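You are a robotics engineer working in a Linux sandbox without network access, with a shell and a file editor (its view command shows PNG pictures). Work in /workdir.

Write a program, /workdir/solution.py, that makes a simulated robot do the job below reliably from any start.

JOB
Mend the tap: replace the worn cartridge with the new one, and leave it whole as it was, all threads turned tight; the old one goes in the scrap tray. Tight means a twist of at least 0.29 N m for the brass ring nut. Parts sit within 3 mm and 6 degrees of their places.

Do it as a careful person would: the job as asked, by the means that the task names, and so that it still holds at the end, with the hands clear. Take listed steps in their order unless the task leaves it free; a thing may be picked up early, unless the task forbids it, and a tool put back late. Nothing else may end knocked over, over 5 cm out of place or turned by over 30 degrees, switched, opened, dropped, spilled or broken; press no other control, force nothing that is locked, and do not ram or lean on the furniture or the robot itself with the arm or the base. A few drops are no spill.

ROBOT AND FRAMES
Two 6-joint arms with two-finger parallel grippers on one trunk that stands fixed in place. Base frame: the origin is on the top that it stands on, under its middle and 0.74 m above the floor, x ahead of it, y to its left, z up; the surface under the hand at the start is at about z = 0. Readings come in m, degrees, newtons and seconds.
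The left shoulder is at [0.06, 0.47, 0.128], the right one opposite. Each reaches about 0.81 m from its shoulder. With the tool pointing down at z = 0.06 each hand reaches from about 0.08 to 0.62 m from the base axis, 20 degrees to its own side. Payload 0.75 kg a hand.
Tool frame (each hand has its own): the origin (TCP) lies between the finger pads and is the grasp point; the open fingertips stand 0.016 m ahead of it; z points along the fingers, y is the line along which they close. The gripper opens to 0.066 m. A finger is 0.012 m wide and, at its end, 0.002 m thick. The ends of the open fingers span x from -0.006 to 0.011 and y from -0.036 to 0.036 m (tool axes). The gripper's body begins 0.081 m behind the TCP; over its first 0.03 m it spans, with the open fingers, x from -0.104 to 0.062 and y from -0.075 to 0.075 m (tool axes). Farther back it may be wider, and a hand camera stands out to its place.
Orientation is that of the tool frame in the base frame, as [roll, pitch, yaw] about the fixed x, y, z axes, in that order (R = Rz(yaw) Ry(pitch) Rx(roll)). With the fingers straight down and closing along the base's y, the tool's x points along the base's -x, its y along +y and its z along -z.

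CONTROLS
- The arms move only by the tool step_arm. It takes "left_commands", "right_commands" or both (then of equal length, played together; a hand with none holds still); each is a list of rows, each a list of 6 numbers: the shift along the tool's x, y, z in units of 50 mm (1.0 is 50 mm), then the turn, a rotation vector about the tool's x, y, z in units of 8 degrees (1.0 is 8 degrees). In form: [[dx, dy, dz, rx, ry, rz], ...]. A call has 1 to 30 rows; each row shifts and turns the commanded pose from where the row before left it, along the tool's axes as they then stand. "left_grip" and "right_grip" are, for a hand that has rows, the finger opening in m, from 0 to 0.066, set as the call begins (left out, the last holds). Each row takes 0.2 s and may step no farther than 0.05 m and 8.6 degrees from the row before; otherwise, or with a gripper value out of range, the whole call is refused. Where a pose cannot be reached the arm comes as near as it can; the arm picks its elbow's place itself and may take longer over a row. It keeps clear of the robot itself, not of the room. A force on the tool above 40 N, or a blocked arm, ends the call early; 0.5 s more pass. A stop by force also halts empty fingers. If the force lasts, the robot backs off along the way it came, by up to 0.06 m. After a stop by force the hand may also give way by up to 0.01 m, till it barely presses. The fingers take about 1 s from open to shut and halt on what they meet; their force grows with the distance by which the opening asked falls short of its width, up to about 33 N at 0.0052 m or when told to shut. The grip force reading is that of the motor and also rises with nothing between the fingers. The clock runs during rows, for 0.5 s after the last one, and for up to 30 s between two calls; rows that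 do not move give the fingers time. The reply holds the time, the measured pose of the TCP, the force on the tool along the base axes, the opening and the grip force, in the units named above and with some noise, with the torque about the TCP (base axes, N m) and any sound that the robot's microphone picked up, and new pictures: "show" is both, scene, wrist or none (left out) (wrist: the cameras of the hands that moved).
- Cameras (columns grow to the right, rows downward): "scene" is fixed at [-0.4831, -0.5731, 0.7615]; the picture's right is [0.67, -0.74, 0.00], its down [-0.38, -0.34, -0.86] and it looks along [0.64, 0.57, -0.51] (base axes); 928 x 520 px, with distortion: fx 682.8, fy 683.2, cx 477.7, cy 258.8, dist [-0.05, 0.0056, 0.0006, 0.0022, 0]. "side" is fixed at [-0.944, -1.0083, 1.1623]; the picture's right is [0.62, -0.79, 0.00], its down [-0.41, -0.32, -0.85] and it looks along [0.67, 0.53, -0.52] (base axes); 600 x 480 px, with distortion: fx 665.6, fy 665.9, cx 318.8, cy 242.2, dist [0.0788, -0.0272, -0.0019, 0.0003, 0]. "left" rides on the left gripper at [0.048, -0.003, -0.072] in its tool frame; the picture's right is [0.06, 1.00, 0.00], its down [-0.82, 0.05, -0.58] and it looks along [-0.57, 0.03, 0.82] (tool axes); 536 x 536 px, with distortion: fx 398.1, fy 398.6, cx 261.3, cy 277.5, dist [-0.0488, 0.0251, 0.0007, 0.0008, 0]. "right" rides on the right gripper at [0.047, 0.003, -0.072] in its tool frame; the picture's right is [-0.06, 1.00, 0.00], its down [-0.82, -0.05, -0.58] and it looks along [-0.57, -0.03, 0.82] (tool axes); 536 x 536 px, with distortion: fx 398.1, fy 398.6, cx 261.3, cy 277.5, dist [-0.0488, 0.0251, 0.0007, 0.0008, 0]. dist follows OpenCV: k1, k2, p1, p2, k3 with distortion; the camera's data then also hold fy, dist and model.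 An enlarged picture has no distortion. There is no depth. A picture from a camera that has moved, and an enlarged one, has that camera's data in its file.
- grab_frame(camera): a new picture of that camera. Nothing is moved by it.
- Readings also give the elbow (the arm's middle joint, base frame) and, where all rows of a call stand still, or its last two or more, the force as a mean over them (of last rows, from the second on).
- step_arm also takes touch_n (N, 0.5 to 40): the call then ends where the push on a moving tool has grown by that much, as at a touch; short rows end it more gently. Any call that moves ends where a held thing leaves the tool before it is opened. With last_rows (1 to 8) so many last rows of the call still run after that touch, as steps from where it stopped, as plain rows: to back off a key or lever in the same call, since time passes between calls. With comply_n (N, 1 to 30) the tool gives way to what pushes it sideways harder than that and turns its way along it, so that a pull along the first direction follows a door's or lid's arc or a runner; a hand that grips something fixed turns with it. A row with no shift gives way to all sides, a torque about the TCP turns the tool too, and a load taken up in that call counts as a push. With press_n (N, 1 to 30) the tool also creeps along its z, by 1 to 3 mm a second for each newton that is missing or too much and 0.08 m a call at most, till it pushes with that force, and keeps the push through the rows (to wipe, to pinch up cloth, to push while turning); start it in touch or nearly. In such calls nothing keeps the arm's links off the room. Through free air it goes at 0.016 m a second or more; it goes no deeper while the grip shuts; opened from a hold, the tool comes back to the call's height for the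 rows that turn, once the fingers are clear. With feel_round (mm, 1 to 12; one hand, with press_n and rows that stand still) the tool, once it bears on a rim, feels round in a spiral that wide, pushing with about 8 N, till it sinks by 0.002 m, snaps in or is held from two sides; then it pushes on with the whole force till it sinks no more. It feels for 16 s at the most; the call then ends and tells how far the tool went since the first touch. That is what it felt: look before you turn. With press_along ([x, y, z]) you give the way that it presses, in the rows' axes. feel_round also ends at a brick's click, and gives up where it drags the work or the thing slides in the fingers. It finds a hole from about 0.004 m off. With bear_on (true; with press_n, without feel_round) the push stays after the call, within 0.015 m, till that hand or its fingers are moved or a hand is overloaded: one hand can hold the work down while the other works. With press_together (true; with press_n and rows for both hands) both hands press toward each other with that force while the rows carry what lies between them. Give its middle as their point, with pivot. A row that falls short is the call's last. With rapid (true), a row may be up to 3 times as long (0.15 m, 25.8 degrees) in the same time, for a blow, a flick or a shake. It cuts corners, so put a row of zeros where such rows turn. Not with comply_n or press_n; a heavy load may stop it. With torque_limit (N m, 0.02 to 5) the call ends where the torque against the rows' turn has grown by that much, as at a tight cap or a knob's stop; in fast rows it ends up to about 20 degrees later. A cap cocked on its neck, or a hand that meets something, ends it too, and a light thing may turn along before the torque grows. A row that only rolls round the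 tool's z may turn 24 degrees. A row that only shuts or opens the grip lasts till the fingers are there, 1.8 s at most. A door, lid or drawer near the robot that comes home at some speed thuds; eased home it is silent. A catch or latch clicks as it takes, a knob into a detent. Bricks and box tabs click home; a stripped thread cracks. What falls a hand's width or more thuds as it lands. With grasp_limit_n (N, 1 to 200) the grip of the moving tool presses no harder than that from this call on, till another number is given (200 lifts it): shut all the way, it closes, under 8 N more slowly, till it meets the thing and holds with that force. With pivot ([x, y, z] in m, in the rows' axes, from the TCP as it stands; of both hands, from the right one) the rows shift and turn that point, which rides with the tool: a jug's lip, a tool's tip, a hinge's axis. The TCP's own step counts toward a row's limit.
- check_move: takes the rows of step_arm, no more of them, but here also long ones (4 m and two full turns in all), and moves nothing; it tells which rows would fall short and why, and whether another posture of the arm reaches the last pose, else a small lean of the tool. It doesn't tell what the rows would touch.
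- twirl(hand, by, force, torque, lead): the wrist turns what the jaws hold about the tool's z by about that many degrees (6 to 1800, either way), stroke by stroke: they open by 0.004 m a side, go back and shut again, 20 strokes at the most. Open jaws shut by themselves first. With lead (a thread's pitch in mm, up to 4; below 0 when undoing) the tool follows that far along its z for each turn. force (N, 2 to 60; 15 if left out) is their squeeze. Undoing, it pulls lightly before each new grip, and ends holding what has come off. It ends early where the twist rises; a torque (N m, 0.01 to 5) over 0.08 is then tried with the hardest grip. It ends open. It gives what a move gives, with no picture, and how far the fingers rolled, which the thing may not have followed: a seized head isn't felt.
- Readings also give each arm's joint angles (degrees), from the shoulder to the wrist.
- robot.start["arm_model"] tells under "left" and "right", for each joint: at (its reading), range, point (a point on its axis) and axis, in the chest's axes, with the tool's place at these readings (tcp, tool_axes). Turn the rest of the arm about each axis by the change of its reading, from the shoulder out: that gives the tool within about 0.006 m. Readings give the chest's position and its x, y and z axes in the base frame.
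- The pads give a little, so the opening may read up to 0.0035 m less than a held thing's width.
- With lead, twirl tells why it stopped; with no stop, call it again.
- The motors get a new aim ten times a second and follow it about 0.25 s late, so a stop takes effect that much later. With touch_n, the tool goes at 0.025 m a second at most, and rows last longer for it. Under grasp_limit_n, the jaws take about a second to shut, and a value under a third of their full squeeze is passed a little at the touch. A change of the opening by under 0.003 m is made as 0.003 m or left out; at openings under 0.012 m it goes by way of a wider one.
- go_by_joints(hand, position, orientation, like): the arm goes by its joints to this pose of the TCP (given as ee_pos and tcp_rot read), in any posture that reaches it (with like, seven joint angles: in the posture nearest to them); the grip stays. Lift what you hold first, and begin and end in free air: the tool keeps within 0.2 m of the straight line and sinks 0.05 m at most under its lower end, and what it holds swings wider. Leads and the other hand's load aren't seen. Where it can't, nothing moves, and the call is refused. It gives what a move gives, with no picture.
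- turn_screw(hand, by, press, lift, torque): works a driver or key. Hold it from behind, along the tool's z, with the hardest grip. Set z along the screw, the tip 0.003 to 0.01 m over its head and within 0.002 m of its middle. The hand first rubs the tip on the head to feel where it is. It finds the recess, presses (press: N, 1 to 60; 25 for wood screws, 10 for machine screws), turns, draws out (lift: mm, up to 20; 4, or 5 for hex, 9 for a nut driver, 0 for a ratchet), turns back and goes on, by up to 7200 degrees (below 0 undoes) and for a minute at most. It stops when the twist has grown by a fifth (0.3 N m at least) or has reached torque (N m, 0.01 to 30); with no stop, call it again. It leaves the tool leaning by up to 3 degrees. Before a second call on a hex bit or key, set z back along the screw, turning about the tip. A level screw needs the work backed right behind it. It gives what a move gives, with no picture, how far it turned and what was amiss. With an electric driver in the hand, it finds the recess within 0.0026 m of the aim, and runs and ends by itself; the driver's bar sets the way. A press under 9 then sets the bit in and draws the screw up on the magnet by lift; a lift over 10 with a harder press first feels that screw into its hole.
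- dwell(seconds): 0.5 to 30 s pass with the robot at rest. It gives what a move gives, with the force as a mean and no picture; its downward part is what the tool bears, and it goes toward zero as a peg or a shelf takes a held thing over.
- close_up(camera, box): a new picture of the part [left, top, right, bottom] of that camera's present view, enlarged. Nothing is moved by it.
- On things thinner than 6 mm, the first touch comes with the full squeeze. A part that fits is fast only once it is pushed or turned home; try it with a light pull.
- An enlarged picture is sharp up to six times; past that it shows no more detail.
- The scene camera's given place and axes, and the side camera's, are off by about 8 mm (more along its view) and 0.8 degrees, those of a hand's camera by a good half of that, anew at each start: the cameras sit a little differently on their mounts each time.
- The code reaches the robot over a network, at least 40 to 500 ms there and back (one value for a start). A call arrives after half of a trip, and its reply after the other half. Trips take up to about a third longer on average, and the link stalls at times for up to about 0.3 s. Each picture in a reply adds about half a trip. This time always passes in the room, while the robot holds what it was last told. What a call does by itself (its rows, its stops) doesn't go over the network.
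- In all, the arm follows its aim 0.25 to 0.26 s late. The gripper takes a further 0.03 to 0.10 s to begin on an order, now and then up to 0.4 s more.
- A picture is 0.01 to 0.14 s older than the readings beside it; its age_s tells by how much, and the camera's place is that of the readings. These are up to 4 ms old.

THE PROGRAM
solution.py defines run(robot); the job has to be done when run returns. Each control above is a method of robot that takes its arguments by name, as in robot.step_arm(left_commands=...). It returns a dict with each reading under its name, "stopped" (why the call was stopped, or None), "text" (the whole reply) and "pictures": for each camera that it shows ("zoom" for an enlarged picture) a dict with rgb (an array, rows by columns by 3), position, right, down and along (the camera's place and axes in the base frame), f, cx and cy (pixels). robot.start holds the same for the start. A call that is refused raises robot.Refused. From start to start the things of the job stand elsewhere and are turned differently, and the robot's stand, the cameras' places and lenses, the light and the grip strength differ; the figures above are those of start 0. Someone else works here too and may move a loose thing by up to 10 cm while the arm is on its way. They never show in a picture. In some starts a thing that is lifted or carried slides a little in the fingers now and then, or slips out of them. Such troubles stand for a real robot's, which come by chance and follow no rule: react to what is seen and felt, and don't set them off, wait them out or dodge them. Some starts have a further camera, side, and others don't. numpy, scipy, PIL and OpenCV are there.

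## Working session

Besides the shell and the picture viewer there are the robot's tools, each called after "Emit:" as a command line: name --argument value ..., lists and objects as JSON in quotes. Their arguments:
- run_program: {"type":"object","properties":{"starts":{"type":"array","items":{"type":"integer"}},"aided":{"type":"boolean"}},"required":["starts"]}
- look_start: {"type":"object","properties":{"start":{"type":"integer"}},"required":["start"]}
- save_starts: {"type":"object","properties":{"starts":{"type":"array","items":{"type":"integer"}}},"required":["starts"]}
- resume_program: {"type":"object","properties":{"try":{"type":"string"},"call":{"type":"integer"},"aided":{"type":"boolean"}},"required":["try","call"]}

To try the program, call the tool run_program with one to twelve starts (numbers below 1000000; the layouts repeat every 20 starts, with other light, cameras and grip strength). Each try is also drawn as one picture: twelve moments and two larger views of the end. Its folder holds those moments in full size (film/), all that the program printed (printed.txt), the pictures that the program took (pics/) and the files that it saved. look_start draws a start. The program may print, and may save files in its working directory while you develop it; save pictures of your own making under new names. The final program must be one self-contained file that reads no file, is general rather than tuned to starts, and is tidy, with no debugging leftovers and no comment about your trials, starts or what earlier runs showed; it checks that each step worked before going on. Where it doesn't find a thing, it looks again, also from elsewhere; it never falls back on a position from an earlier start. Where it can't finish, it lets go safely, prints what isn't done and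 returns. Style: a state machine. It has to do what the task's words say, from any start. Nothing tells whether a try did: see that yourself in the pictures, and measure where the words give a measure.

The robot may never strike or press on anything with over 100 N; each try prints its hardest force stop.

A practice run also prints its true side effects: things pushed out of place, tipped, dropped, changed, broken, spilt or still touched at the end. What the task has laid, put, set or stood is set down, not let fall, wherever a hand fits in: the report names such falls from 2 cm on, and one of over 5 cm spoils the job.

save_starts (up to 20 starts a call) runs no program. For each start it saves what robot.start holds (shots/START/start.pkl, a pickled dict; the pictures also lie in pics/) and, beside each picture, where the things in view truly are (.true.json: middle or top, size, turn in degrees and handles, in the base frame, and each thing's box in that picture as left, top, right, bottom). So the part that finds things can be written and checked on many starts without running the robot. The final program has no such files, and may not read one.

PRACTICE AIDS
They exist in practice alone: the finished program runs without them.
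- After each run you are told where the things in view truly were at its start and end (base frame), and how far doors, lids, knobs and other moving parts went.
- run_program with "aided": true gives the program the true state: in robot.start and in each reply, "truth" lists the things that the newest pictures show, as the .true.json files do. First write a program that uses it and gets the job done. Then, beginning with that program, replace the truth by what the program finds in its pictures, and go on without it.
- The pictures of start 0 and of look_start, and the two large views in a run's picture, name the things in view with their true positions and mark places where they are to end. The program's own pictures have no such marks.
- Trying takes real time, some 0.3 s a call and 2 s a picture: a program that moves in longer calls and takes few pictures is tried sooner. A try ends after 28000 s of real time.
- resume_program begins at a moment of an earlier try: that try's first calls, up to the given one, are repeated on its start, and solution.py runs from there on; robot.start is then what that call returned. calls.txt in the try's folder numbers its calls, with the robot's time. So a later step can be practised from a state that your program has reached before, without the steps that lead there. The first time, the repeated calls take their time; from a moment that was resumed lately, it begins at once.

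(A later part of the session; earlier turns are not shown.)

```bash
cd /workdir; cat src/e_survey.py src/f_room.py src/g_plan.py
```

```text
# ---------------------------------------------------------------- calibration on the tap

def carry_over(pose):
    """The matrix that turns a nudge of frame A into the nudge of a frame that sits at `pose` in A."""
    back = inverse(pose)
    axes, cross = back[:3, :3], np.cross(np.eye(3), back[:3, 3])
    return np.block([[axes, cross @ axes], [np.zeros((3, 3)), axes]])


class Survey:
    """Joint errors, camera mounts and the tap's place, solved together from all sights of the tap."""

    SLACK = spread_of(0.0003, 0.08 * DEG)
    MOUNT_SPREAD = np.r_[[0.0003] * 3, [0.25 * DEG] * 3]
    SIZE = len(ARM_SPREAD) + 6

    def __init__(self, arms, tap):
        self.arms, self.sights = list(arms), []
        self.prior = np.r_[np.zeros(self.SIZE * len(self.arms)), tap[:2, 3], yaw_of(tap)]
        self.scale = np.r_[np.tile(np.r_[ARM_SPREAD, self.MOUNT_SPREAD], len(self.arms)), 0.03, 0.03, 10 * DEG]
        self.values = self.prior.copy()
        self.spread = np.diag(self.scale ** 2)

    @property
    def tap(self):
        return self.tap_for(self.values)

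    @staticmethod
    def tap_for(values):
        return upright([values[-3], values[-2], 0], values[-1])

    def share(self, arm, values):
        first = self.SIZE * self.arms.index(arm)
        return values[first:first + self.SIZE]

    def mount_for(self, arm, values):
        return raised(nudge(self.share(arm, values)[-6:]), TIP) @ raised(arm.found_mount, -TIP)

    def seen_from(self, arm, q, weight, values):
        tool = arm.chain.pose(q + Arm.bend(self.share(arm, values), weight))
        return inverse(tool @ self.mount_for(arm, values)) @ self.tap_for(values)

    def slack(self, arm, seen):
        over = carry_over(arm.mount @ seen)
        return over @ self.SLACK @ over.T

    def doubt(self, arm):
        """The covariance of where the arm's camera should see the tap now."""
        weight = arm.chain.weight(arm.q)
        seen = self.seen_from(arm, arm.q, weight, self.values)
        rates = jacobian(lambda v: step_of(inverse(seen) @ self.seen_from(arm, arm.q, weight, v)),
                         self.values, self.scale * 1e-3)
        return rates @ self.spread @ rates.T + self.slack(arm, seen)

    def add(self, arm, view, fit):
        seen = inverse(view.pose) @ fit.pose
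        doubt = np.linalg.inv(fit.knowledge + np.linalg.inv(spread_of(0.1, 1.0))) + self.slack(arm, seen)
        self.sights.append((arm, arm.q, arm.chain.weight(arm.q), inverse(seen),
                            np.linalg.cholesky(np.linalg.inv(doubt)).T))

        def misses(values):
            return np.concatenate([(values - self.prior) / self.scale] + [
                whiten @ step_of(back @ self.seen_from(who, q, weight, values))
                for who, q, weight, back, whiten in self.sights])

        solution = least_squares(misses, self.values, x_scale=self.scale, loss="soft_l1", f_scale=2.0, max_nfev=8)
        self.values = solution.x
        self.spread = np.linalg.inv(solution.jac.T @ solution.jac)
        for each in self.arms:
            if each.found_mount is not None:
                each.errors, each.mount = self.share(each, self.values)[:-6], self.mount_for(each, self.values)


# ---------------------------------------------------------------- the room: obstacles, free places and ways

SAFE_HEIGHT = 0.32


class Solid:
    """A convex obstacle with these corner points; for a hand it reaches down to the table."""

    def __init__(self, pose, points, margin=0.0):
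        self.points = apply(pose, points)
        hull = ConvexHull(np.r_[self.points, self.points * [1, 1, 0] - 0.05 * UP])
        self.planes = np.unique(hull.equations.round(5), axis=0) - [0, 0, 0, margin]
        self.low, self.high = hull.min_bound - margin, hull.max_bound + margin

    def distances(self, points, limit):
        """How far each point is from it, up to the limit."""
        near = ((points > self.low - limit) & (points < self.high + limit)).all(-1)
        distances = np.full(near.shape, limit)
        distances[near] = (points[near] @ self.planes[:, :3].T + self.planes[:, 3]).max(-1)
        return distances


@lru_cache(maxsize=32)
def hand_points(opening):
    """Points on the fingers, their rail, the camera's bracket and the wrist, in the tool frame."""
    fingers = [(x, side * (opening / 2 + y), TIP - 0.076 * s) for s in np.linspace(0, 1, 7) for side in (-1, 1)
               for x in (-0.003 - 0.028 * s, 0.0094 + 0.015 * s) for y in (0.008 * s, 0.002 + 0.034 * s)]
    return np.r_[fingers, grid(span(0.035, 0.035), span(0.078, 0.02), (-0.075, -0.13)),
                 grid(np.linspace(-0.115, 0.065, 10), span(0.03, 0.03), (-0.068, -0.15)),
                 grid((0.04, 0.065), span(0.03, 0.03), (-0.058,)), grid((-0.04, 0.04), (-0.04, 0.04), (-0.2,))]


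def clears_table(tools, opening):
    """Whether fingertips, body and camera stay off the table, by more the farther they are from the tips."""
    points = np.r_[hand_points(opening)[:56], grid((-0.104, 0.062), (-0.075, 0.075), (-0.081,)), [[0.065, 0, -0.058]]]
    return (tools[..., 2, :3] @ points.T + tools[..., 2, 3:] > 0.001 + 0.07 * (TIP - points[:, 2])).all(-1)


def round_about(position, pose):
    """The pose, which is given for the origin, at that position and at all headings."""
    return [upright(position, yaw) @ pose for yaw in YAWS]


def vantages(arm, point, distance, back, rolls=(0, -45, 45, -90, 90)):
    """Tool poses from which the camera sees the point; the hand leans where the point is far."""
    return [hand_down(point, arm.chain.bearing(point), lean * DEG) @ upright(0, -roll * DEG) @ frame([back, 0, -distance])
            for lean in (0, 10, 20, 30, 40, 50) for roll in rolls]


class Room:
    """What stands on the table, where the table is bare, and how a hand gets about."""

    CELL = 0.01

    def __init__(self, arms):
        pole = frame(UP * 0.07, turn([0, -19 * DEG, 0]))
        self.solids = {"robot": [Solid(frame(), drum(0.058, 0, 0.045)), Solid(frame(), drum(0.046, 0, 0.095)),
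                                 Solid(pole, drum(0.029, 0, 0.6))]}
        for arm in arms:
            base = at_height(frame(arm.chain.shoulder), 0)
            self.solids["robot"] += [Solid(base, drum(0.118, 0, 0.02)), Solid(base, drum(0.077, 0, 0.17)),
                                     Solid(base, brick((-0.22, -0.06, 0), (0, 0.06, 0.06)))]
        self.cells = grid(np.arange(-0.3, 0.7, self.CELL), span(0.8, self.CELL), (0.0,))
        self.free = np.zeros(len(self.cells))
        self.charted = False

    def set_tap(self, tap):
        pieces = (brick(-np.array(PLATE) * [1, 1, 0], PLATE), brick(*SPOUT), drum(0.029, 0, COLLAR_TOP))
        self.solids["tap"] = [Solid(tap, piece) for piece in pieces]

    def set_leaflet(self, pose):
        depth, width, height = LEAFLET
        corners = np.r_[grid((-depth, depth), (-width, width), (0,)), grid((LEAFLET_RIDGE,), (-width, width), (height,))]
        self.solids["leaflet"] = [Solid(pose, corners, 0.012)]

    def set_tray(self, pose):
        x, y, z = TRAY
        pieces = [brick((-x, -y, 0), (x, y, TRAY_FLOOR))]
        for side in (-1, 1):
            pieces += [brick((-x, side * y, 0), (x, side * (y - 0.008), z)),
                       brick((side * x, -y, 0), (side * (x - 0.008), y, z))]
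        self.solids["tray"] = [Solid(pose, piece) for piece in pieces]

    def set_part(self, part):
        self.solids[part.name] = [Solid(part.pose, piece) for piece in part.shape.pieces]

    def chart(self, views, tap):
        """Note how far round each cell the table is seen to be bare: of the colour that it has round the tap."""
        bare = np.zeros(len(self.cells), bool)
        near = self.cells[abs(np.linalg.norm(self.cells - tap[:3, 3], axis=1) - 0.15) < 0.06]
        for view in views:
            pixels = view.pixels(self.cells)[:, None]
            bare |= (view.shows(pixels) & (view.sample(view.against(near)[0].astype(np.float32), pixels) > 0.5))[:, 0]
        image = bare.reshape(len(np.unique(self.cells[:, 0])), -1).astype(np.uint8)
        self.free = cv2.distanceTransform(image, cv2.DIST_L2, 5).ravel() * self.CELL
        self.charted = True

    def rule_out(self, point):
        self.free = np.minimum(self.free, np.linalg.norm(self.cells - point * [1, 1, 0], axis=1) - 0.03)

    def strays(self, view, shape):
        """Points where the view shows something of the shape's size that is not one of the known things."""
        for solids in self.solids.values():
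            for solid in solids:
                view.hide(solid.points, 0.005)
        return view.blobs(view.against(self.cells[self.free > 0.01])[1], 0.7 * shape.radius, 2 * shape.radius)

    def distances(self, points, skip=(), limit=0.03):
        """How far each point is from the nearest obstacle, up to the limit."""
        distances = np.full(points.shape[:-1], limit)
        low, high = points.reshape(-1, 3).min(0) - limit, points.reshape(-1, 3).max(0) + limit
        for solid in (solid for name, solids in self.solids.items() if name not in skip for solid in solids):
            if (solid.high > low).all() and (solid.low < high).all():
                distances = np.minimum(distances, solid.distances(points, limit))
        return distances

    def sees(self, eye, point):
        """Whether nothing known stands between the eye and a point in the open."""
        room = self.distances(point)
        return room < 0 or self.distances(np.linspace(point, eye, 16)[1:]).min() > min(room, 0.012)

    def clearances(self, arm, tools, opening, load=NO_POINTS, skip=()):
        """The room left round hand, forearm and load at each tool pose."""
        points = np.r_[hand_points(opening), load]
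        return self.distances(np.array([np.r_[apply(tool, points), arm.chain.forearm(tool)] for tool in tools]),
                              skip).min(1)

    def ranked(self, arm, tools, opening, load=NO_POINTS, skip=(), need=0.008, back=0.05):
        """Those of the tool poses that the arm gets to from `back` behind them, the roomiest and plainest first."""
        tools = [tool for tool in tools if max(map(arm.chain.stretch, (raised(tool, back), backed(tool, back)))) < 0.97]
        if tools:
            gaps = np.minimum(self.clearances(arm, tools, opening, load, skip),
                              self.clearances(arm, [backed(tool, back) for tool in tools], opening, NO_POINTS, skip))
            costs = [0.004 * abs(arm.chain.roll(tool)) + 0.04 * lean_of(tool) for tool in tools] - gaps
            yield from (tools[i] for i in np.argsort(costs)
                        if gaps[i] > need and arm.reaches(tools[i]) and arm.reaches(backed(tools[i], back)))

    def best(self, *args, **options):
        return next(self.ranked(*args, **options), None)

    def places(self, radius, cost, skip=()):
        """Bare places for a part of that radius, a little apart and the cheapest first."""
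        cells = self.cells[self.free > radius + 0.016]
        cells = cells[self.distances(cells, skip, 0.1) > radius + 0.032]
        cells = cells[np.argsort([cost(cell) for cell in cells])]
        while len(cells):
            yield cells[0]
            cells = cells[np.linalg.norm(cells - cells[0], axis=1) > 0.019]

    def routes(self, chain, start, target):
        """Ways up, across and down: the low ones first, then the high ones, then those drawn in toward the shoulder."""
        level = max(start[2, 3], target[2, 3])
        if not self.charted and apart(start, target) > 0.15:
            level = max(level, SAFE_HEIGHT)
        heights = np.arange(level, 0.38, 0.02)
        if self.charted:
            heights = np.r_[heights, np.arange(level, min(start[2, 3], target[2, 3]), -0.03)]
        for stretch in (0.95, 0.65, 0.5):
            for height in heights:
                ends = [at_height(end, height) for end in (start, target)]
                inner = [chain.drawn_in(end, stretch) for end in ends] if stretch < 0.9 else []
                yield [chain.drawn_in(ends[0]), *inner, chain.drawn_in(ends[1]), target]

    def travel(self, arm, target, opening=None):
        """Take the hand to the target by the first way that is clear."""
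        start, load = arm.pose, arm.load
        opening = None if len(load) else opening
        width = max(arm.width, opening or 0)
        need = min(0.02, self.clearances(arm, [start, target], width, load).min() - 0.002)
        for need in (need, min(need, 0.006) - 0.002):
            for route in self.routes(arm.chain, start, target):
                course = arm.chain.course([start] + route, 0.015)
                lowest = [apply(tool, np.r_[load, [UP * TIP]])[:, 2].min() for tool in [start] + course]
                if min(lowest) > min(0.015, lowest[0] - 0.002) and self.clearances(arm, course, width, load).min() > need:
                    arm.move(*route, stride=0.02 if len(load) else 0.03, grip=opening)
                    return
        raise Trouble(f"no clear way for the {arm.hand} hand")


# ---------------------------------------------------------------- parts, and how to move them

class Grip(NamedTuple):
    """The tool's pose in a part's frame, and what the gripper then reads."""

    pose: np.ndarray
    width: float

    @property
    def opening(self):
        return min(OPEN, self.width + 0.022)


def grips_at(base, leans, width):
    """Grips that close along the y of a frame and come down its z at these leans, with the camera on either side."""
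    return [Grip(base @ hand_down(0, heading, lean * DEG) @ frame(-PAD), width)
            for lean in sorted(leans, key=abs) for heading in (0, np.pi)]


def grips_round(shape, waist, width):
    """Grips across a round part at all leans; the waist moves so that the fingertips stay off the part's ends."""
    grips = []
    for lean in sorted(range(-174, 181, 6), key=abs):
        dip = 0.007 * abs(np.cos(lean * DEG)) + 0.0072 * abs(np.sin(lean * DEG))
        height = max(waist, dip) if abs(lean) < 60 else min(waist, shape.height - dip) if abs(lean) > 120 else waist
        grips += grips_at(upright(UP * height, np.pi / 2), (lean,), width)
    return grips


def grips_along(shape, radius):
    """Grips on the two ends of a round part that lies on its side, that far from its axis."""
    return grips_at(frame([0, radius, shape.height / 2], turn([-np.pi / 2, 0, 0])), (0,), shape.height - 0.0005)


def lever_grips(width):
    """Across the hub from above, along the hub from below, and by the handle's flats from either side."""
    grips = grips_at(frame(UP * 0.011), range(-24, 25, 12), width)
    grips += grips_at(upright(UP * 0.008, np.pi / 2), range(126, 235, 6), width)
    for side in (1, -1):
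        grips += grips_at(Lever.HANDLE @ frame([0.017, 0, 0], turn([side * np.pi / 2, 0, 0])), (0,), 0.005)
    return grips


class Part:
    """A loose part of the tap; heights are those of its foot, or from its foot."""

    def __init__(self, name, seat, bite, grasp, width, waists=(), ends=None, prod=None, ledge=None):
        self.name, self.shape = name, SHAPES[name]
        self.seat = seat        # where it belongs on the tap
        self.bite = bite        # how far above its seat it begins to resist
        self.grasp = grasp      # where the TCP takes it from straight above
        self.straight = Grip(hand_down(UP * grasp, np.pi), width)
        self.grips = [self.straight] + (lever_grips(width) if isinstance(self.shape, Lever) else [])
        for waist in waists:    # height and width of each place round which it can be taken at any lean
            self.grips += grips_round(self.shape, *waist)
        if ends is not None:    # how far from its axis it can be taken by its ends
            self.grips += grips_along(self.shape, ends)
        self.prod = prod        # the opening with which the fingertips press on its top
        self.ledge = ledge or self.shape.height     # the height of the top on which they press
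        self.yaw = 0.0          # how it is turned on the tap
        self.pose = None        # where it lies, or last lay
        self.stops = []         # where it has been set down on its present way
        self.grip = None        # how it is held, as last seen
        self.taken = None       # how it is held, as it was taken or last slid

    def load(self, grip):
        return apply(inverse(grip.pose), self.shape.hull)

    def hover(self, grip):
        """How far behind that grip the fingertips are clear of it."""
        return max(TIP + 0.014 - self.load(grip)[:, 2].min(), 0.025)

    def tools(self, pose, grip):
        return self.shape.aliases(pose) @ grip.pose


def stage(pose):
    """How many regrasps a part is from standing: 0 upright, 1 on its side, 2 upside down."""
    return int(tilt_of(pose) > 45 * DEG) + int(tilt_of(pose) > 120 * DEG)


# What a place must offer: nothing, that the arm which finishes the part's way gets at it, or a whole step onward.
ANYWHERE, HANDED, ONWARD = range(3)


class Planner:
    """Chooses how a part is taken and set down, so that each move brings it nearer to the tap or the tray."""

    def __init__(self, room, part, arms, tap, tray=None):
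        self.room, self.part, self.arms, self.tap, self.tray = room, part, arms, tap, tray
        self.releases, self.verdicts = part.shape.releases(), {}
        self.stages = [next((stage(pose) for pose in self.releases if clears_table(pose @ grip.pose, grip.opening)), 2)
                       for grip in part.grips]
        self.last_legs = [(arms[0], part.straight)]
        if tray is not None:
            legs = ((arm, grip) for grip in part.grips[:27] for arm in arms if self.into_tray(arm, grip) is not None)
            self.last_legs = list(islice(legs, 3))
        self.finisher = self.last_legs[0][0] if self.last_legs else arms[0]

    def take_at(self, arm, pose, grip, need, back=0.05):
        """The best tool pose with which the arm has that grip on the part at that pose, or None."""
        ground = self.part.shape.lowest(pose)
        tools = self.part.tools(pose, grip)
        tools = tools[clears_table(raised(tools, -ground if ground < 0.015 else 0.0), grip.opening)]
        return self.room.best(arm, tools, grip.opening, skip=(self.part.name,), need=need, back=back)

    def settings(self, arm, grip, release, point, need):
        """The tool poses with which the arm sets the part down at the point, the best first."""
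        return self.room.ranked(arm, round_about(point, release @ grip.pose), grip.opening, self.part.load(grip),
                                (self.part.name,), need)

    def into_tray(self, arm, grip):
        """The tool pose that stands the part in the tray, or None."""
        release = raised(self.releases[0], TRAY_FLOOR + 0.006)
        return next(self.settings(arm, grip, release, self.tray[:3, 3], 0.005), None)

    def leads_on(self, pose, demand):
        """Whether the part, let go at that pose, is at a place that meets the demand."""
        if stage(pose) == 0:
            point = apply(pose, self.part.shape.middle) * [1, 1, 0]
            pose = upright(point, 0 if self.part.shape.spins(frame()) else yaw_of(pose)) @ self.releases[0]
        if demand == HANDED:
            legs = [(self.finisher, grip) for grip in self.part.grips]
        elif stage(pose):
            legs = [(arm, grip) for grip, reached in zip(self.part.grips, self.stages) if reached < stage(pose)
                    for arm in self.arms]
        else:
            legs = self.last_legs
        key = (demand, *pose.round(3).ravel())
        if demand != ANYWHERE and key not in self.verdicts:
            self.verdicts[key] = any(self.take_at(arm, pose, grip, 0.018, 0.07) is not None for arm, grip in legs)
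        return self.verdicts.get(key, True)

    def place(self, arm, grip, release, demand):
        """The tool pose that sets the part on the table in that pose, at a place that meets the demand, or None."""
        def cost(point):
            reach = max(norm((point - each.chain.shoulder)[:2]) for each in (arm, self.finisher)[:1 + bool(demand)])
            return norm(point - self.tap[:3, 3]) + 0.8 * max(reach, 0.26) + 3 * max(reach - 0.48, 0.04 - point[0], 0)

        shape = self.part.shape
        if clears_table(release @ grip.pose, grip.opening):
            for point in islice(self.room.places(shape.radius + norm(shape.middle[:2]), cost, (self.part.name,)), 90):
                if any(stage(pose) == stage(release) and norm((apply(pose, shape.middle) - point)[:2]) < 0.03
                       for pose in self.part.stops):
                    continue
                for tool in islice(self.settings(arm, grip, release, point, 0.025), 1 if shape.spins(release) else 8):
                    if self.leads_on(tool @ inverse(grip.pose), demand):
                        return tool
        return None

    def aims(self, stages):
        """The poses in which to let go of the part, each with a demand on the place, the most useful first."""
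        return [(release, demand) for reached in stages for demand in (ONWARD, HANDED, ANYWHERE)
                for release in self.releases if stage(release) == reached]

    def gains(self, arm, release, demand):
        """Whether the part is better off after the arm has set it down like this."""
        return stage(release) < stage(self.part.pose) or demand == ONWARD \
            or demand == HANDED and arm is not self.finisher

    def setting(self, arm, grip):
        """The most useful tool pose that sets the held part down, or None."""
        aims = sorted(self.aims(range(3)), key=lambda aim: not self.gains(arm, *aim))
        return next((tool for tool in (self.place(arm, grip, *aim) for aim in aims) if tool is not None), None)

    def way(self, due):
        """Arm, grip and tool pose that take the part from where it lies; if it is `due`, to its goal if may be."""
        pose = self.part.pose
        for need in (0.008, 0.001):
            for arm, grip in self.last_legs if due and tilt_of(pose) < 5 * DEG else ():
                tool = self.take_at(arm, pose, grip, need)
                if tool is not None:
                    return arm, grip, tool
            ways = [(arm, grip, self.take_at(arm, pose, grip, need)) for grip in self.part.grips for arm in self.arms]
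            ways = [way for way in ways if way[2] is not None]
            for release, demand in self.aims(range(stage(pose) + 1)):
                def strain(way):
                    arm, grip, tool = way
                    return max(lean_of(tool), lean_of(release @ grip.pose)) + 0.2 * (arm is not self.finisher) \
                        + 0.3 * max(-tool[2, 0], 0)

                tries = Counter()
                for arm, grip, tool in sorted(ways, key=strain):
                    if self.gains(arm, release, demand) and clears_table(release @ grip.pose, grip.opening):
                        tries[arm] += 1
                        if tries[arm] < 3 and self.place(arm, grip, release, demand) is not None:
                            return arm, grip, tool
        raise Trouble(f"the hands cannot get at the {self.part.name}")
```

```bash
cd /workdir; cat src/h_scout.py src/z_dev.py
```

```text
# ---------------------------------------------------------------- looking for things

ANY_ROLL = (0, -45, 45, -90, 90)
SEEN, SURE = 0.35, 0.5      # the shares of a part's outline that confirm it where it is expected, and elsewhere


class Scout:
    """Both arms in their room, and the searches that they make with their cameras."""

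    def __init__(self, robot):
        self.robot = robot
        self.arms = [Arm(robot, hand) for hand in ("left", "right")]
        self.room = Room(self.arms)
        self.arm = None         # the one at work
        self.sights = []        # the pictures of the last look round, with arm and joint angles
        self.survey = self.tray = None

    @property
    def tap(self):
        return self.survey.tap

    @staticmethod
    def lookout(arm, swing):
        """A pose high over the arm's own side, swung toward the table's middle."""
        bearing = -np.sign(arm.chain.shoulder[1]) * swing * DEG
        return at_height(hand_down(arm.chain.shoulder + 0.24 * toward(bearing), bearing), SAFE_HEIGHT + 0.01)

    def park(self, arm):
        home = self.lookout(arm, 0)
        if norm(arm.pose[:3, 3] - home[:3, 3]) > 0.04:
            self.room.travel(arm, home)

    def use(self, arm):
        """Make this the arm at work, with the other one out of its way."""
        for other in self.arms:
            if other is not arm:
                self.park(other)
        self.arm = arm
        return arm

    def nearest(self, point):
        return min(self.arms, key=lambda arm: norm(arm.chain.shoulder - point))

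    def in_reach(self, point):
        return 0.11 < norm((self.nearest(point).chain.shoulder - point)[:2]) < 0.7

    def watcher(self, point):
        """Set an arm to look at a point: the one at work if it is near enough or has its hand full."""
        near = norm((self.arm.chain.shoulder - point)[:2]) < 0.58
        self.use(self.arm if near or len(self.arm.load) else self.nearest(point))

    def look_at(self, point, distance, back, rolls=ANY_ROLL):
        """A picture of the point by the arm at work, or None if it has no way to see it."""
        arm = self.arm
        tools = list(self.room.ranked(arm, vantages(arm, point, distance, back, rolls), OPEN, arm.load, need=0.02, back=0))
        if not tools:
            return None
        tool = next((tool for tool in tools if self.room.sees((tool @ arm.mount)[:3, 3], point)), tools[0])
        self.room.travel(arm, tool, OPEN)
        view = arm.look()
        view.hide(apply(arm.pose, arm.load))
        return view

    def look_around(self, point):
        """Pictures of the point from up to three sides."""
        self.watcher(point)
        views = [self.look_at(point, 0.15, 0.05, rolls) for rolls in ((80, 55, 105, 135), (0, 25, -25), (-80, -55, -105, -135))]
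        views = [view for view in views if view]
        if len(views) < 2:
            views.append(self.look_at(point, 0.25, 0.05))
        return [view for view in views if view]

    def sweep_table(self):
        for arm in self.arms:
            self.park(arm)
        self.sights = [(View(self.robot.grab_frame(camera=name)["pictures"][name]), None, None)
                       for name in ("scene", "side") if name in self.robot.start["pictures"]]
        for arm in self.arms:
            for swing in (0, 30, 60, 90):
                self.room.travel(arm, self.lookout(arm, swing), OPEN)
                self.sights.append((arm.look(), arm, arm.q))
            self.park(arm)

    def views(self, fixed=True):
        """The pictures of the last look round, placed by the calibration as it now stands."""
        for view, arm, q in self.sights:
            if arm:
                view.pose = arm.pose_at(q) @ arm.mount
        return [view for view, arm, _ in self.sights if arm or fixed]

    def glimpses(self, spots, fixed=True):
        """Places within reach at which `spots(view)` finds something in the last look round, the likeliest first."""
        points = [point * [1, 1, 0] for view in self.views(fixed)[::-1] for point in spots(view) if self.in_reach(point)]
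        places = []
        for point in sorted(points, key=lambda point: -sum(norm(point - other) < 0.05 for other in points)):
            if all(norm(point - place) > 0.08 for place in places):
                places.append(point)
        return places

    def tiles(self):
        """Places that cover the table round the arms."""
        points = grid((0.25, 0.08, 0.42, -0.08, 0.58), (0, 0.18, -0.18, 0.36, -0.36, 0.54, -0.54), (0.0,))
        return [point for point in points if self.in_reach(point) and self.room.distances(point + UP * 0.2) > 0]

    @staticmethod
    def trays(view):
        return view.blobs(view.coloured(YELLOW), 0.015, 0.11)

    def seek_tray(self):
        """Look for the tray where it last was, then where its colour shows in a new look round, then all over."""
        def leads():
            if self.tray is not None:
                yield from ((self.tray[:3, 3], rolls) for rolls in ((0, -45, 45), (90, 60), (-90, -60)))
            self.sweep_table()
            yield from ((point, ANY_ROLL) for point in self.glimpses(self.trays)[:4] + self.tiles())

        for point, rolls in leads():
            self.watcher(point)
            view = self.look_at(point, 0.25, 0.02, rolls)
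            if view:
                score, tray = find_tray(view, upright(point), 0.12)
                if score > 0.55:
                    self.tray = tray
                    self.room.set_tray(tray)
                    return
        raise Trouble("the scrap tray is not found")

    def strays_near(self, point, shape):
        """The places round a point where something unknown of the shape's size lies, the nearest first."""
        self.watcher(point)
        view = self.look_at(point, 0.24, 0.04)
        spots = [spot * [1, 1, 0] for spot in (self.room.strays(view, shape) if view else [])]
        return sorted((spot for spot in spots if norm(spot - point) < 0.17 and self.in_reach(spot)),
                      key=lambda spot: norm(spot - point))[:3]

    def leads(self, part):
        """Where a part may be, as (point, poses there, doubt, depth, tilt), the likeliest first.

        These are: round its last place, wherever a new look round shows something, on the tap, in the tray, on the
        tap's plate, propped aslant at the places tried, and at last all over the table.
        """
        shape, tried = part.shape, []
        doubt = 0.018 + norm(shape.middle[:2])

        def on_table(points):
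            for point in points:
                for spot in self.strays_near(point, shape):
                    if all(norm(spot - other) > 0.02 for other in tried):
                        tried.append(spot)
                        yield spot + UP * 0.015, shape.strewn(shape.rests(), spot), doubt, 0.014, 0

        if part.pose is not None:
            yield from on_table([apply(part.pose, shape.middle) * [1, 1, 0]])
        self.sweep_table()
        yield from on_table(self.glimpses(lambda view: self.room.strays(view, shape), fixed=False)[:5])
        top = self.tap[:3, 3] + UP * (part.seat + shape.height / 2 + 0.012)
        perches = [frame(top - apply(pose, UP * shape.height / 2)) @ pose for pose in shape.strewn(shape.perches(), 0)]
        yield top, perches, 0.02, 0.02, 4 * DEG
        shelves = [(self.tray[:3, 3] + UP * TRAY_FLOOR, 0.05), (self.tap[:3, 3] + UP * (part.seat + 0.007), 0.025)]
        shelves += [(corner, 0.035) for corner in apply(self.tap, grid((-0.04, 0.04), (-0.04, 0.04), PLATE[2:]))]
        for point, reach in shelves:
            yield point + UP * 0.01, shape.strewn(shape.rests(), point), reach, 0.02, 0
        for spot in tried[:3]:
            yield spot + UP * 0.02, shape.strewn(shape.rests(), spot + UP * 0.008), doubt, 0.02, 12 * DEG
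        yield from on_table(self.tiles())

    def seek(self, part):
        """Find a part, wherever and however it lies; returns its pose."""
        self.room.solids.pop(part.name, None)
        best = (0.0, None)
        for point, *guesses in self.leads(part):
            views = self.look_around(point)
            if views:
                best = max(best, make_out(views, part.shape, *guesses), key=lambda each: each[0])
            if best[0] > SURE:
                break
        if best[0] < SEEN:
            raise Trouble(f"the {part.name} is not found")
        return best[1]



# DEV
import pickle, traceback, time as _time
np.set_printoptions(precision=1, suppress=True, linewidth=220)
LOG=open('log.txt','w',buffering=1)
_print=print
def log(*a): _print(*a,file=LOG)
DEV=dict(t=0,truth={},pic=0,M=None,recs=[],n=0)
def _wrap(cls,name,after=None,before=None):
    f=getattr(cls,name)
    def g(self,*a,**k):
        if before: before(self,*a,**k)
        r=f(self,*a,**k)
        if after: after(self,r,*a,**k)
        return r
    setattr(cls,name,g)
def rel(P):
    M=DEV['M']; P=inverse(M.tap)@P if M.survey else P
    return '%s tilt%s hd%.0f'%(P[:3,3]*1e3,P[:2,2]/DEG,heading_of(P)/DEG if P[2,2]<0 else yaw_of(P)/DEG)
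def held(s):
    p=DEV['M'].part
    return 'held '+rel(s.pose@inverse(p.grip.pose)) if p is not None and p.grip is not None else ''
def _read(s,r,reply):
    DEV['t']=reply['time']; s.last=reply
    if reply.get('truth'): DEV['truth']={t['name']:t for t in reply['truth'] if 'centre' in t}
    x=[l for l in reply['text'].split('\n') if not l.startswith(('left','right','chest','time','stops so'))]
    if reply['stopped'] or x: log('    ! t%.0f'%reply['time'],reply['stopped'],x)
_wrap(Arm,'read',_read)
TN={'worn cartridge':'worn cartridge','new cartridge':'new cartridge','ring nut':'brass ring nut','white ring':'white','dome':'chrome dome','lever':'tap lever','button':'red index button'}
def tru(part):
    if part is None: return ''
    return [(t['centre'],t['foot_top_z'][0],t['yaw'],t['tilt']) for n,t in DEV['truth'].items() if TN[part.name] in n]
def _look(s,v):
    DEV['pic']+=1; DEV['view']=v; v.n=DEV['pic']
    p=DEV['frame']['pictures'][s.hand]; M=DEV['M']
    if DEV['frame'].get('truth'): DEV['truth']={t['name']:t for t in DEV['frame']['truth'] if 'centre' in t}
    DEV['recs'].append(dict(n=v.n,t=DEV['t'],state=DEV.get('state'),part=M.part and M.part.name,hand=s.hand,pics={'p':dict({k:x for k,x in p.items() if k!='rgb'},png=cv2.imencode('.png',p['rgb'][:,:,::-1])[1])},tool=s.pose,mount=s.mount,width=s.width,tap=M.survey and M.tap,truth=DEV['frame'].get('truth'),grip=M.part and M.part.grip and M.part.grip.pose,taken=M.part and M.part.taken and M.part.taken.pose,pose=M.part and M.part.pose,q=s.q))
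_wrap(Arm,'look',_look)
def _fit(s,r,view,outline,expected,*a,**k):
    if not hasattr(view,'n') or DEV.get('quiet'): return
    DEV['recs'][view.n-1].setdefault('fits',[]).append((s.pose,s.share))
    log('    fit#%d %.2f d%s at'%(view.n,s.share,step_of(inverse(expected)@s.pose)*[1e3,1e3,1e3,57,57,57]),rel(s.pose),tru(DEV['M'].part))
_wrap(Fit,'__init__',_fit)
def _move(s,r,*a,**k):
    if k.get('force') is not None: log('      step',rel(s.pose),'load %.1f F %.1f w%.1f'%(k['force'],s.force,s.width*1e3))
_wrap(Arm,'move',_move)
_wrap(Arm,'push',lambda s,r,t,*a,**k:log('    push to %.1f'%(t[2,3]*1e3),a,'left %.1f'%(r*1e3),rel(s.pose),'F %.1f'%s.force,held(s)))
_wrap(Arm,'settle',lambda s,r,t,*a,**k:log('    settle',rel(s.pose),'miss',(s.pose-t)[:3,3]*1e3))
_wrap(Arm,'grip',lambda s,r,o:log('    grip %.0f -> %.1f'%(o*1e3,s.width*1e3),s.last[s.hand+'_gripper_force']))
_wrap(Arm,'spin',lambda s,r,a,*x,**k:log('    spin %.1f'%(a/DEG),r,'T %.2f'%s.twist,rel(s.pose)))
_wrap(Room,'travel',lambda s,r,arm,t,*a,**k:log('    travel',arm.hand,rel(arm.pose),'t%.0f'%DEV['t']))
def _fn(name,fmt):
    f=globals()[name]
    def g(*a,**k):
        r=f(*a,**k); log('    '+name,fmt(r)); return r
    globals()[name]=g
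_fn('find_leaflet',lambda r:(r[0][:2,3]*1e3,round(yaw_of(r[0])/DEG-90),round(r[1],2)))
_fn('find_tray',lambda r:(round(r[0],2),r[1][:2,3]*1e3,round(yaw_of(r[1])/DEG)))
_fn('tap_under',lambda r:(round(r[0],2),r[1][:2,3]*1e3,round(yaw_of(r[1])/DEG)))
_fn('find_mount',lambda r:None if r is None else r[:3,3]*1e3)
_wrap(Arm,'forget_aim',before=lambda s:log('    FORGET',(s.aim-s.neutral(s.q))/DEG,s.q/DEG))
_wrap(Mender,'sight_tap',lambda s,r,*a:log('  sight',s.arm.hand,a,'%.1f'%(r*1e3),s.tap[:2,3]*1e3,'%.1f'%(yaw_of(s.tap)/DEG)))
def _state(name):
    def before(s,*a):
        DEV['state']=name
        if name!='plan': log('== %s %s t%.0f cpu%.0f'%(name,s.part.name if s.part else '',DEV['t'],_time.process_time()))
    _wrap(Mender,name,before=before)
for _n in 'look_round find_tap calibrate take_stock plan take_off unscrew pick_up lay_down put_on press_home screw_on tighten find recover finish give_up'.split(): _state(_n)
def print(*a): _print(*a); log('TROUBLE',*a,'t%.0f'%DEV['t'])
def _quiet(name,after):
    f=globals()[name]
    def g(*a,**k):
        q=DEV.get('quiet'); DEV['quiet']=True; t=_time.process_time()
        try: r=f(*a,**k)
        finally: DEV['quiet']=q
        if not q: after(r,_time.process_time()-t,*a)
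        return r
    globals()[name]=g
def _name(shape): return next(n for n,s in SHAPES.items() if s is shape)
def _note(view,shape,r): DEV['recs'][view.n-1].update(part=_name(shape)); DEV['recs'][view.n-1].setdefault('fits',[]).append((r[1],r[0]))
def _d(a,b): return '%s %s'%((b-a)[:3,3]*1e3,turn_of(b[:3,:3]@a[:3,:3].T)/DEG)
_quiet('find_part',lambda r,t,view,shape,guess,*a:(_note(view,shape,(r[0].share,r[1])),log('    part#%d %.2f d'%(view.n,r[0].share),_d(guess,r[1]),'at',rel(r[1]),'tilt %.0f'%(tilt_of(r[1])/DEG),tru(DEV['M'].part))))
_quiet('find_held',lambda r,t,view,shape,tool,taken:(_note(view,shape,r),log('    held#%d %.2f %s d'%(view.n,r[0],'SLID' if r[2] else ''),_d(inverse(tool)@taken,inverse(tool)@r[1]),'tilt %.0f'%(tilt_of(r[1])/DEG),tru(DEV['M'].part))))
_quiet('make_out',lambda r,t,views,shape,g,*a:([_note(v,shape,r) for v in views],log('  MADE OUT',[v.n for v in views],len(g),'%.2f'%r[0],apply(r[1],shape.middle)*1e3,'tilt %.0f cpu %.0f'%(tilt_of(r[1])/DEG,t),[x for n,x in ((n,(t['centre'],t['tilt'])) for n,t in DEV['truth'].items()) if TN[_name(shape)] in n])))
_wrap(Room,'strays',lambda s,r,v,sh:log('    strays#%s'%getattr(v,'n',''),[p[:2]*1e3 for p in r]))
def _lean(t): return 'lean %.0f (x%+.2f y%+.2f)'%(lean_of(t)/DEG,t[2,0],t[2,1])
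_wrap(Planner,'way',lambda s,r,**k:log('  WAY',r[0].hand,'grip',next(i for i,g in enumerate(s.part.grips) if g is r[1]),_lean(r[2]),'from tilt %.0f'%(tilt_of(s.part.pose)/DEG),'cpu%.0f'%_time.process_time()))
_wrap(Mender,'place_for',lambda s,r:log('  PLACE',s.arm.hand,r[:3,3]*1e3,_lean(r),'tilt %.0f'%(tilt_of(r@inverse(s.part.grip.pose))/DEG),'cpu%.0f'%_time.process_time()))
_wrap(Mender,'take_stock',lambda s,r:log('  lever yaw %.1f'%(s.lever.yaw/DEG),'errors',[a.errors/DEG for a in s.arms]))
def _seated(s,r,pose):
    if s.part in s.stack: log('  SEATED',s.part.name); find_part(s.arm.look(),s.part.shape,pose,0.004)
_wrap(Mender,'let_go',_seated)
class _Robot:
    def __init__(s,r): s.r=r
    def __getattr__(s,n): return getattr(s.r,n)
    def grab_frame(s,**k): DEV['frame']=s.r.grab_frame(**k); return DEV['frame']
def run(robot):
    robot=_Robot(robot)
    M=DEV['M']=Mender.__new__(Mender); M.survey=None
    try:
        M.__init__(robot); M.run()
    except Exception:
        log(traceback.format_exc()); _print('CRASH',traceback.format_exc()[-150:])
    pickle.dump(DEV['recs'],open('rec.pkl','wb'))
    pickle.dump(dict(cells=M.room.cells,free=M.room.free,solids={n:[x.points for x in s] for n,s in M.room.solids.items()}),open('room.pkl','wb'))
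```

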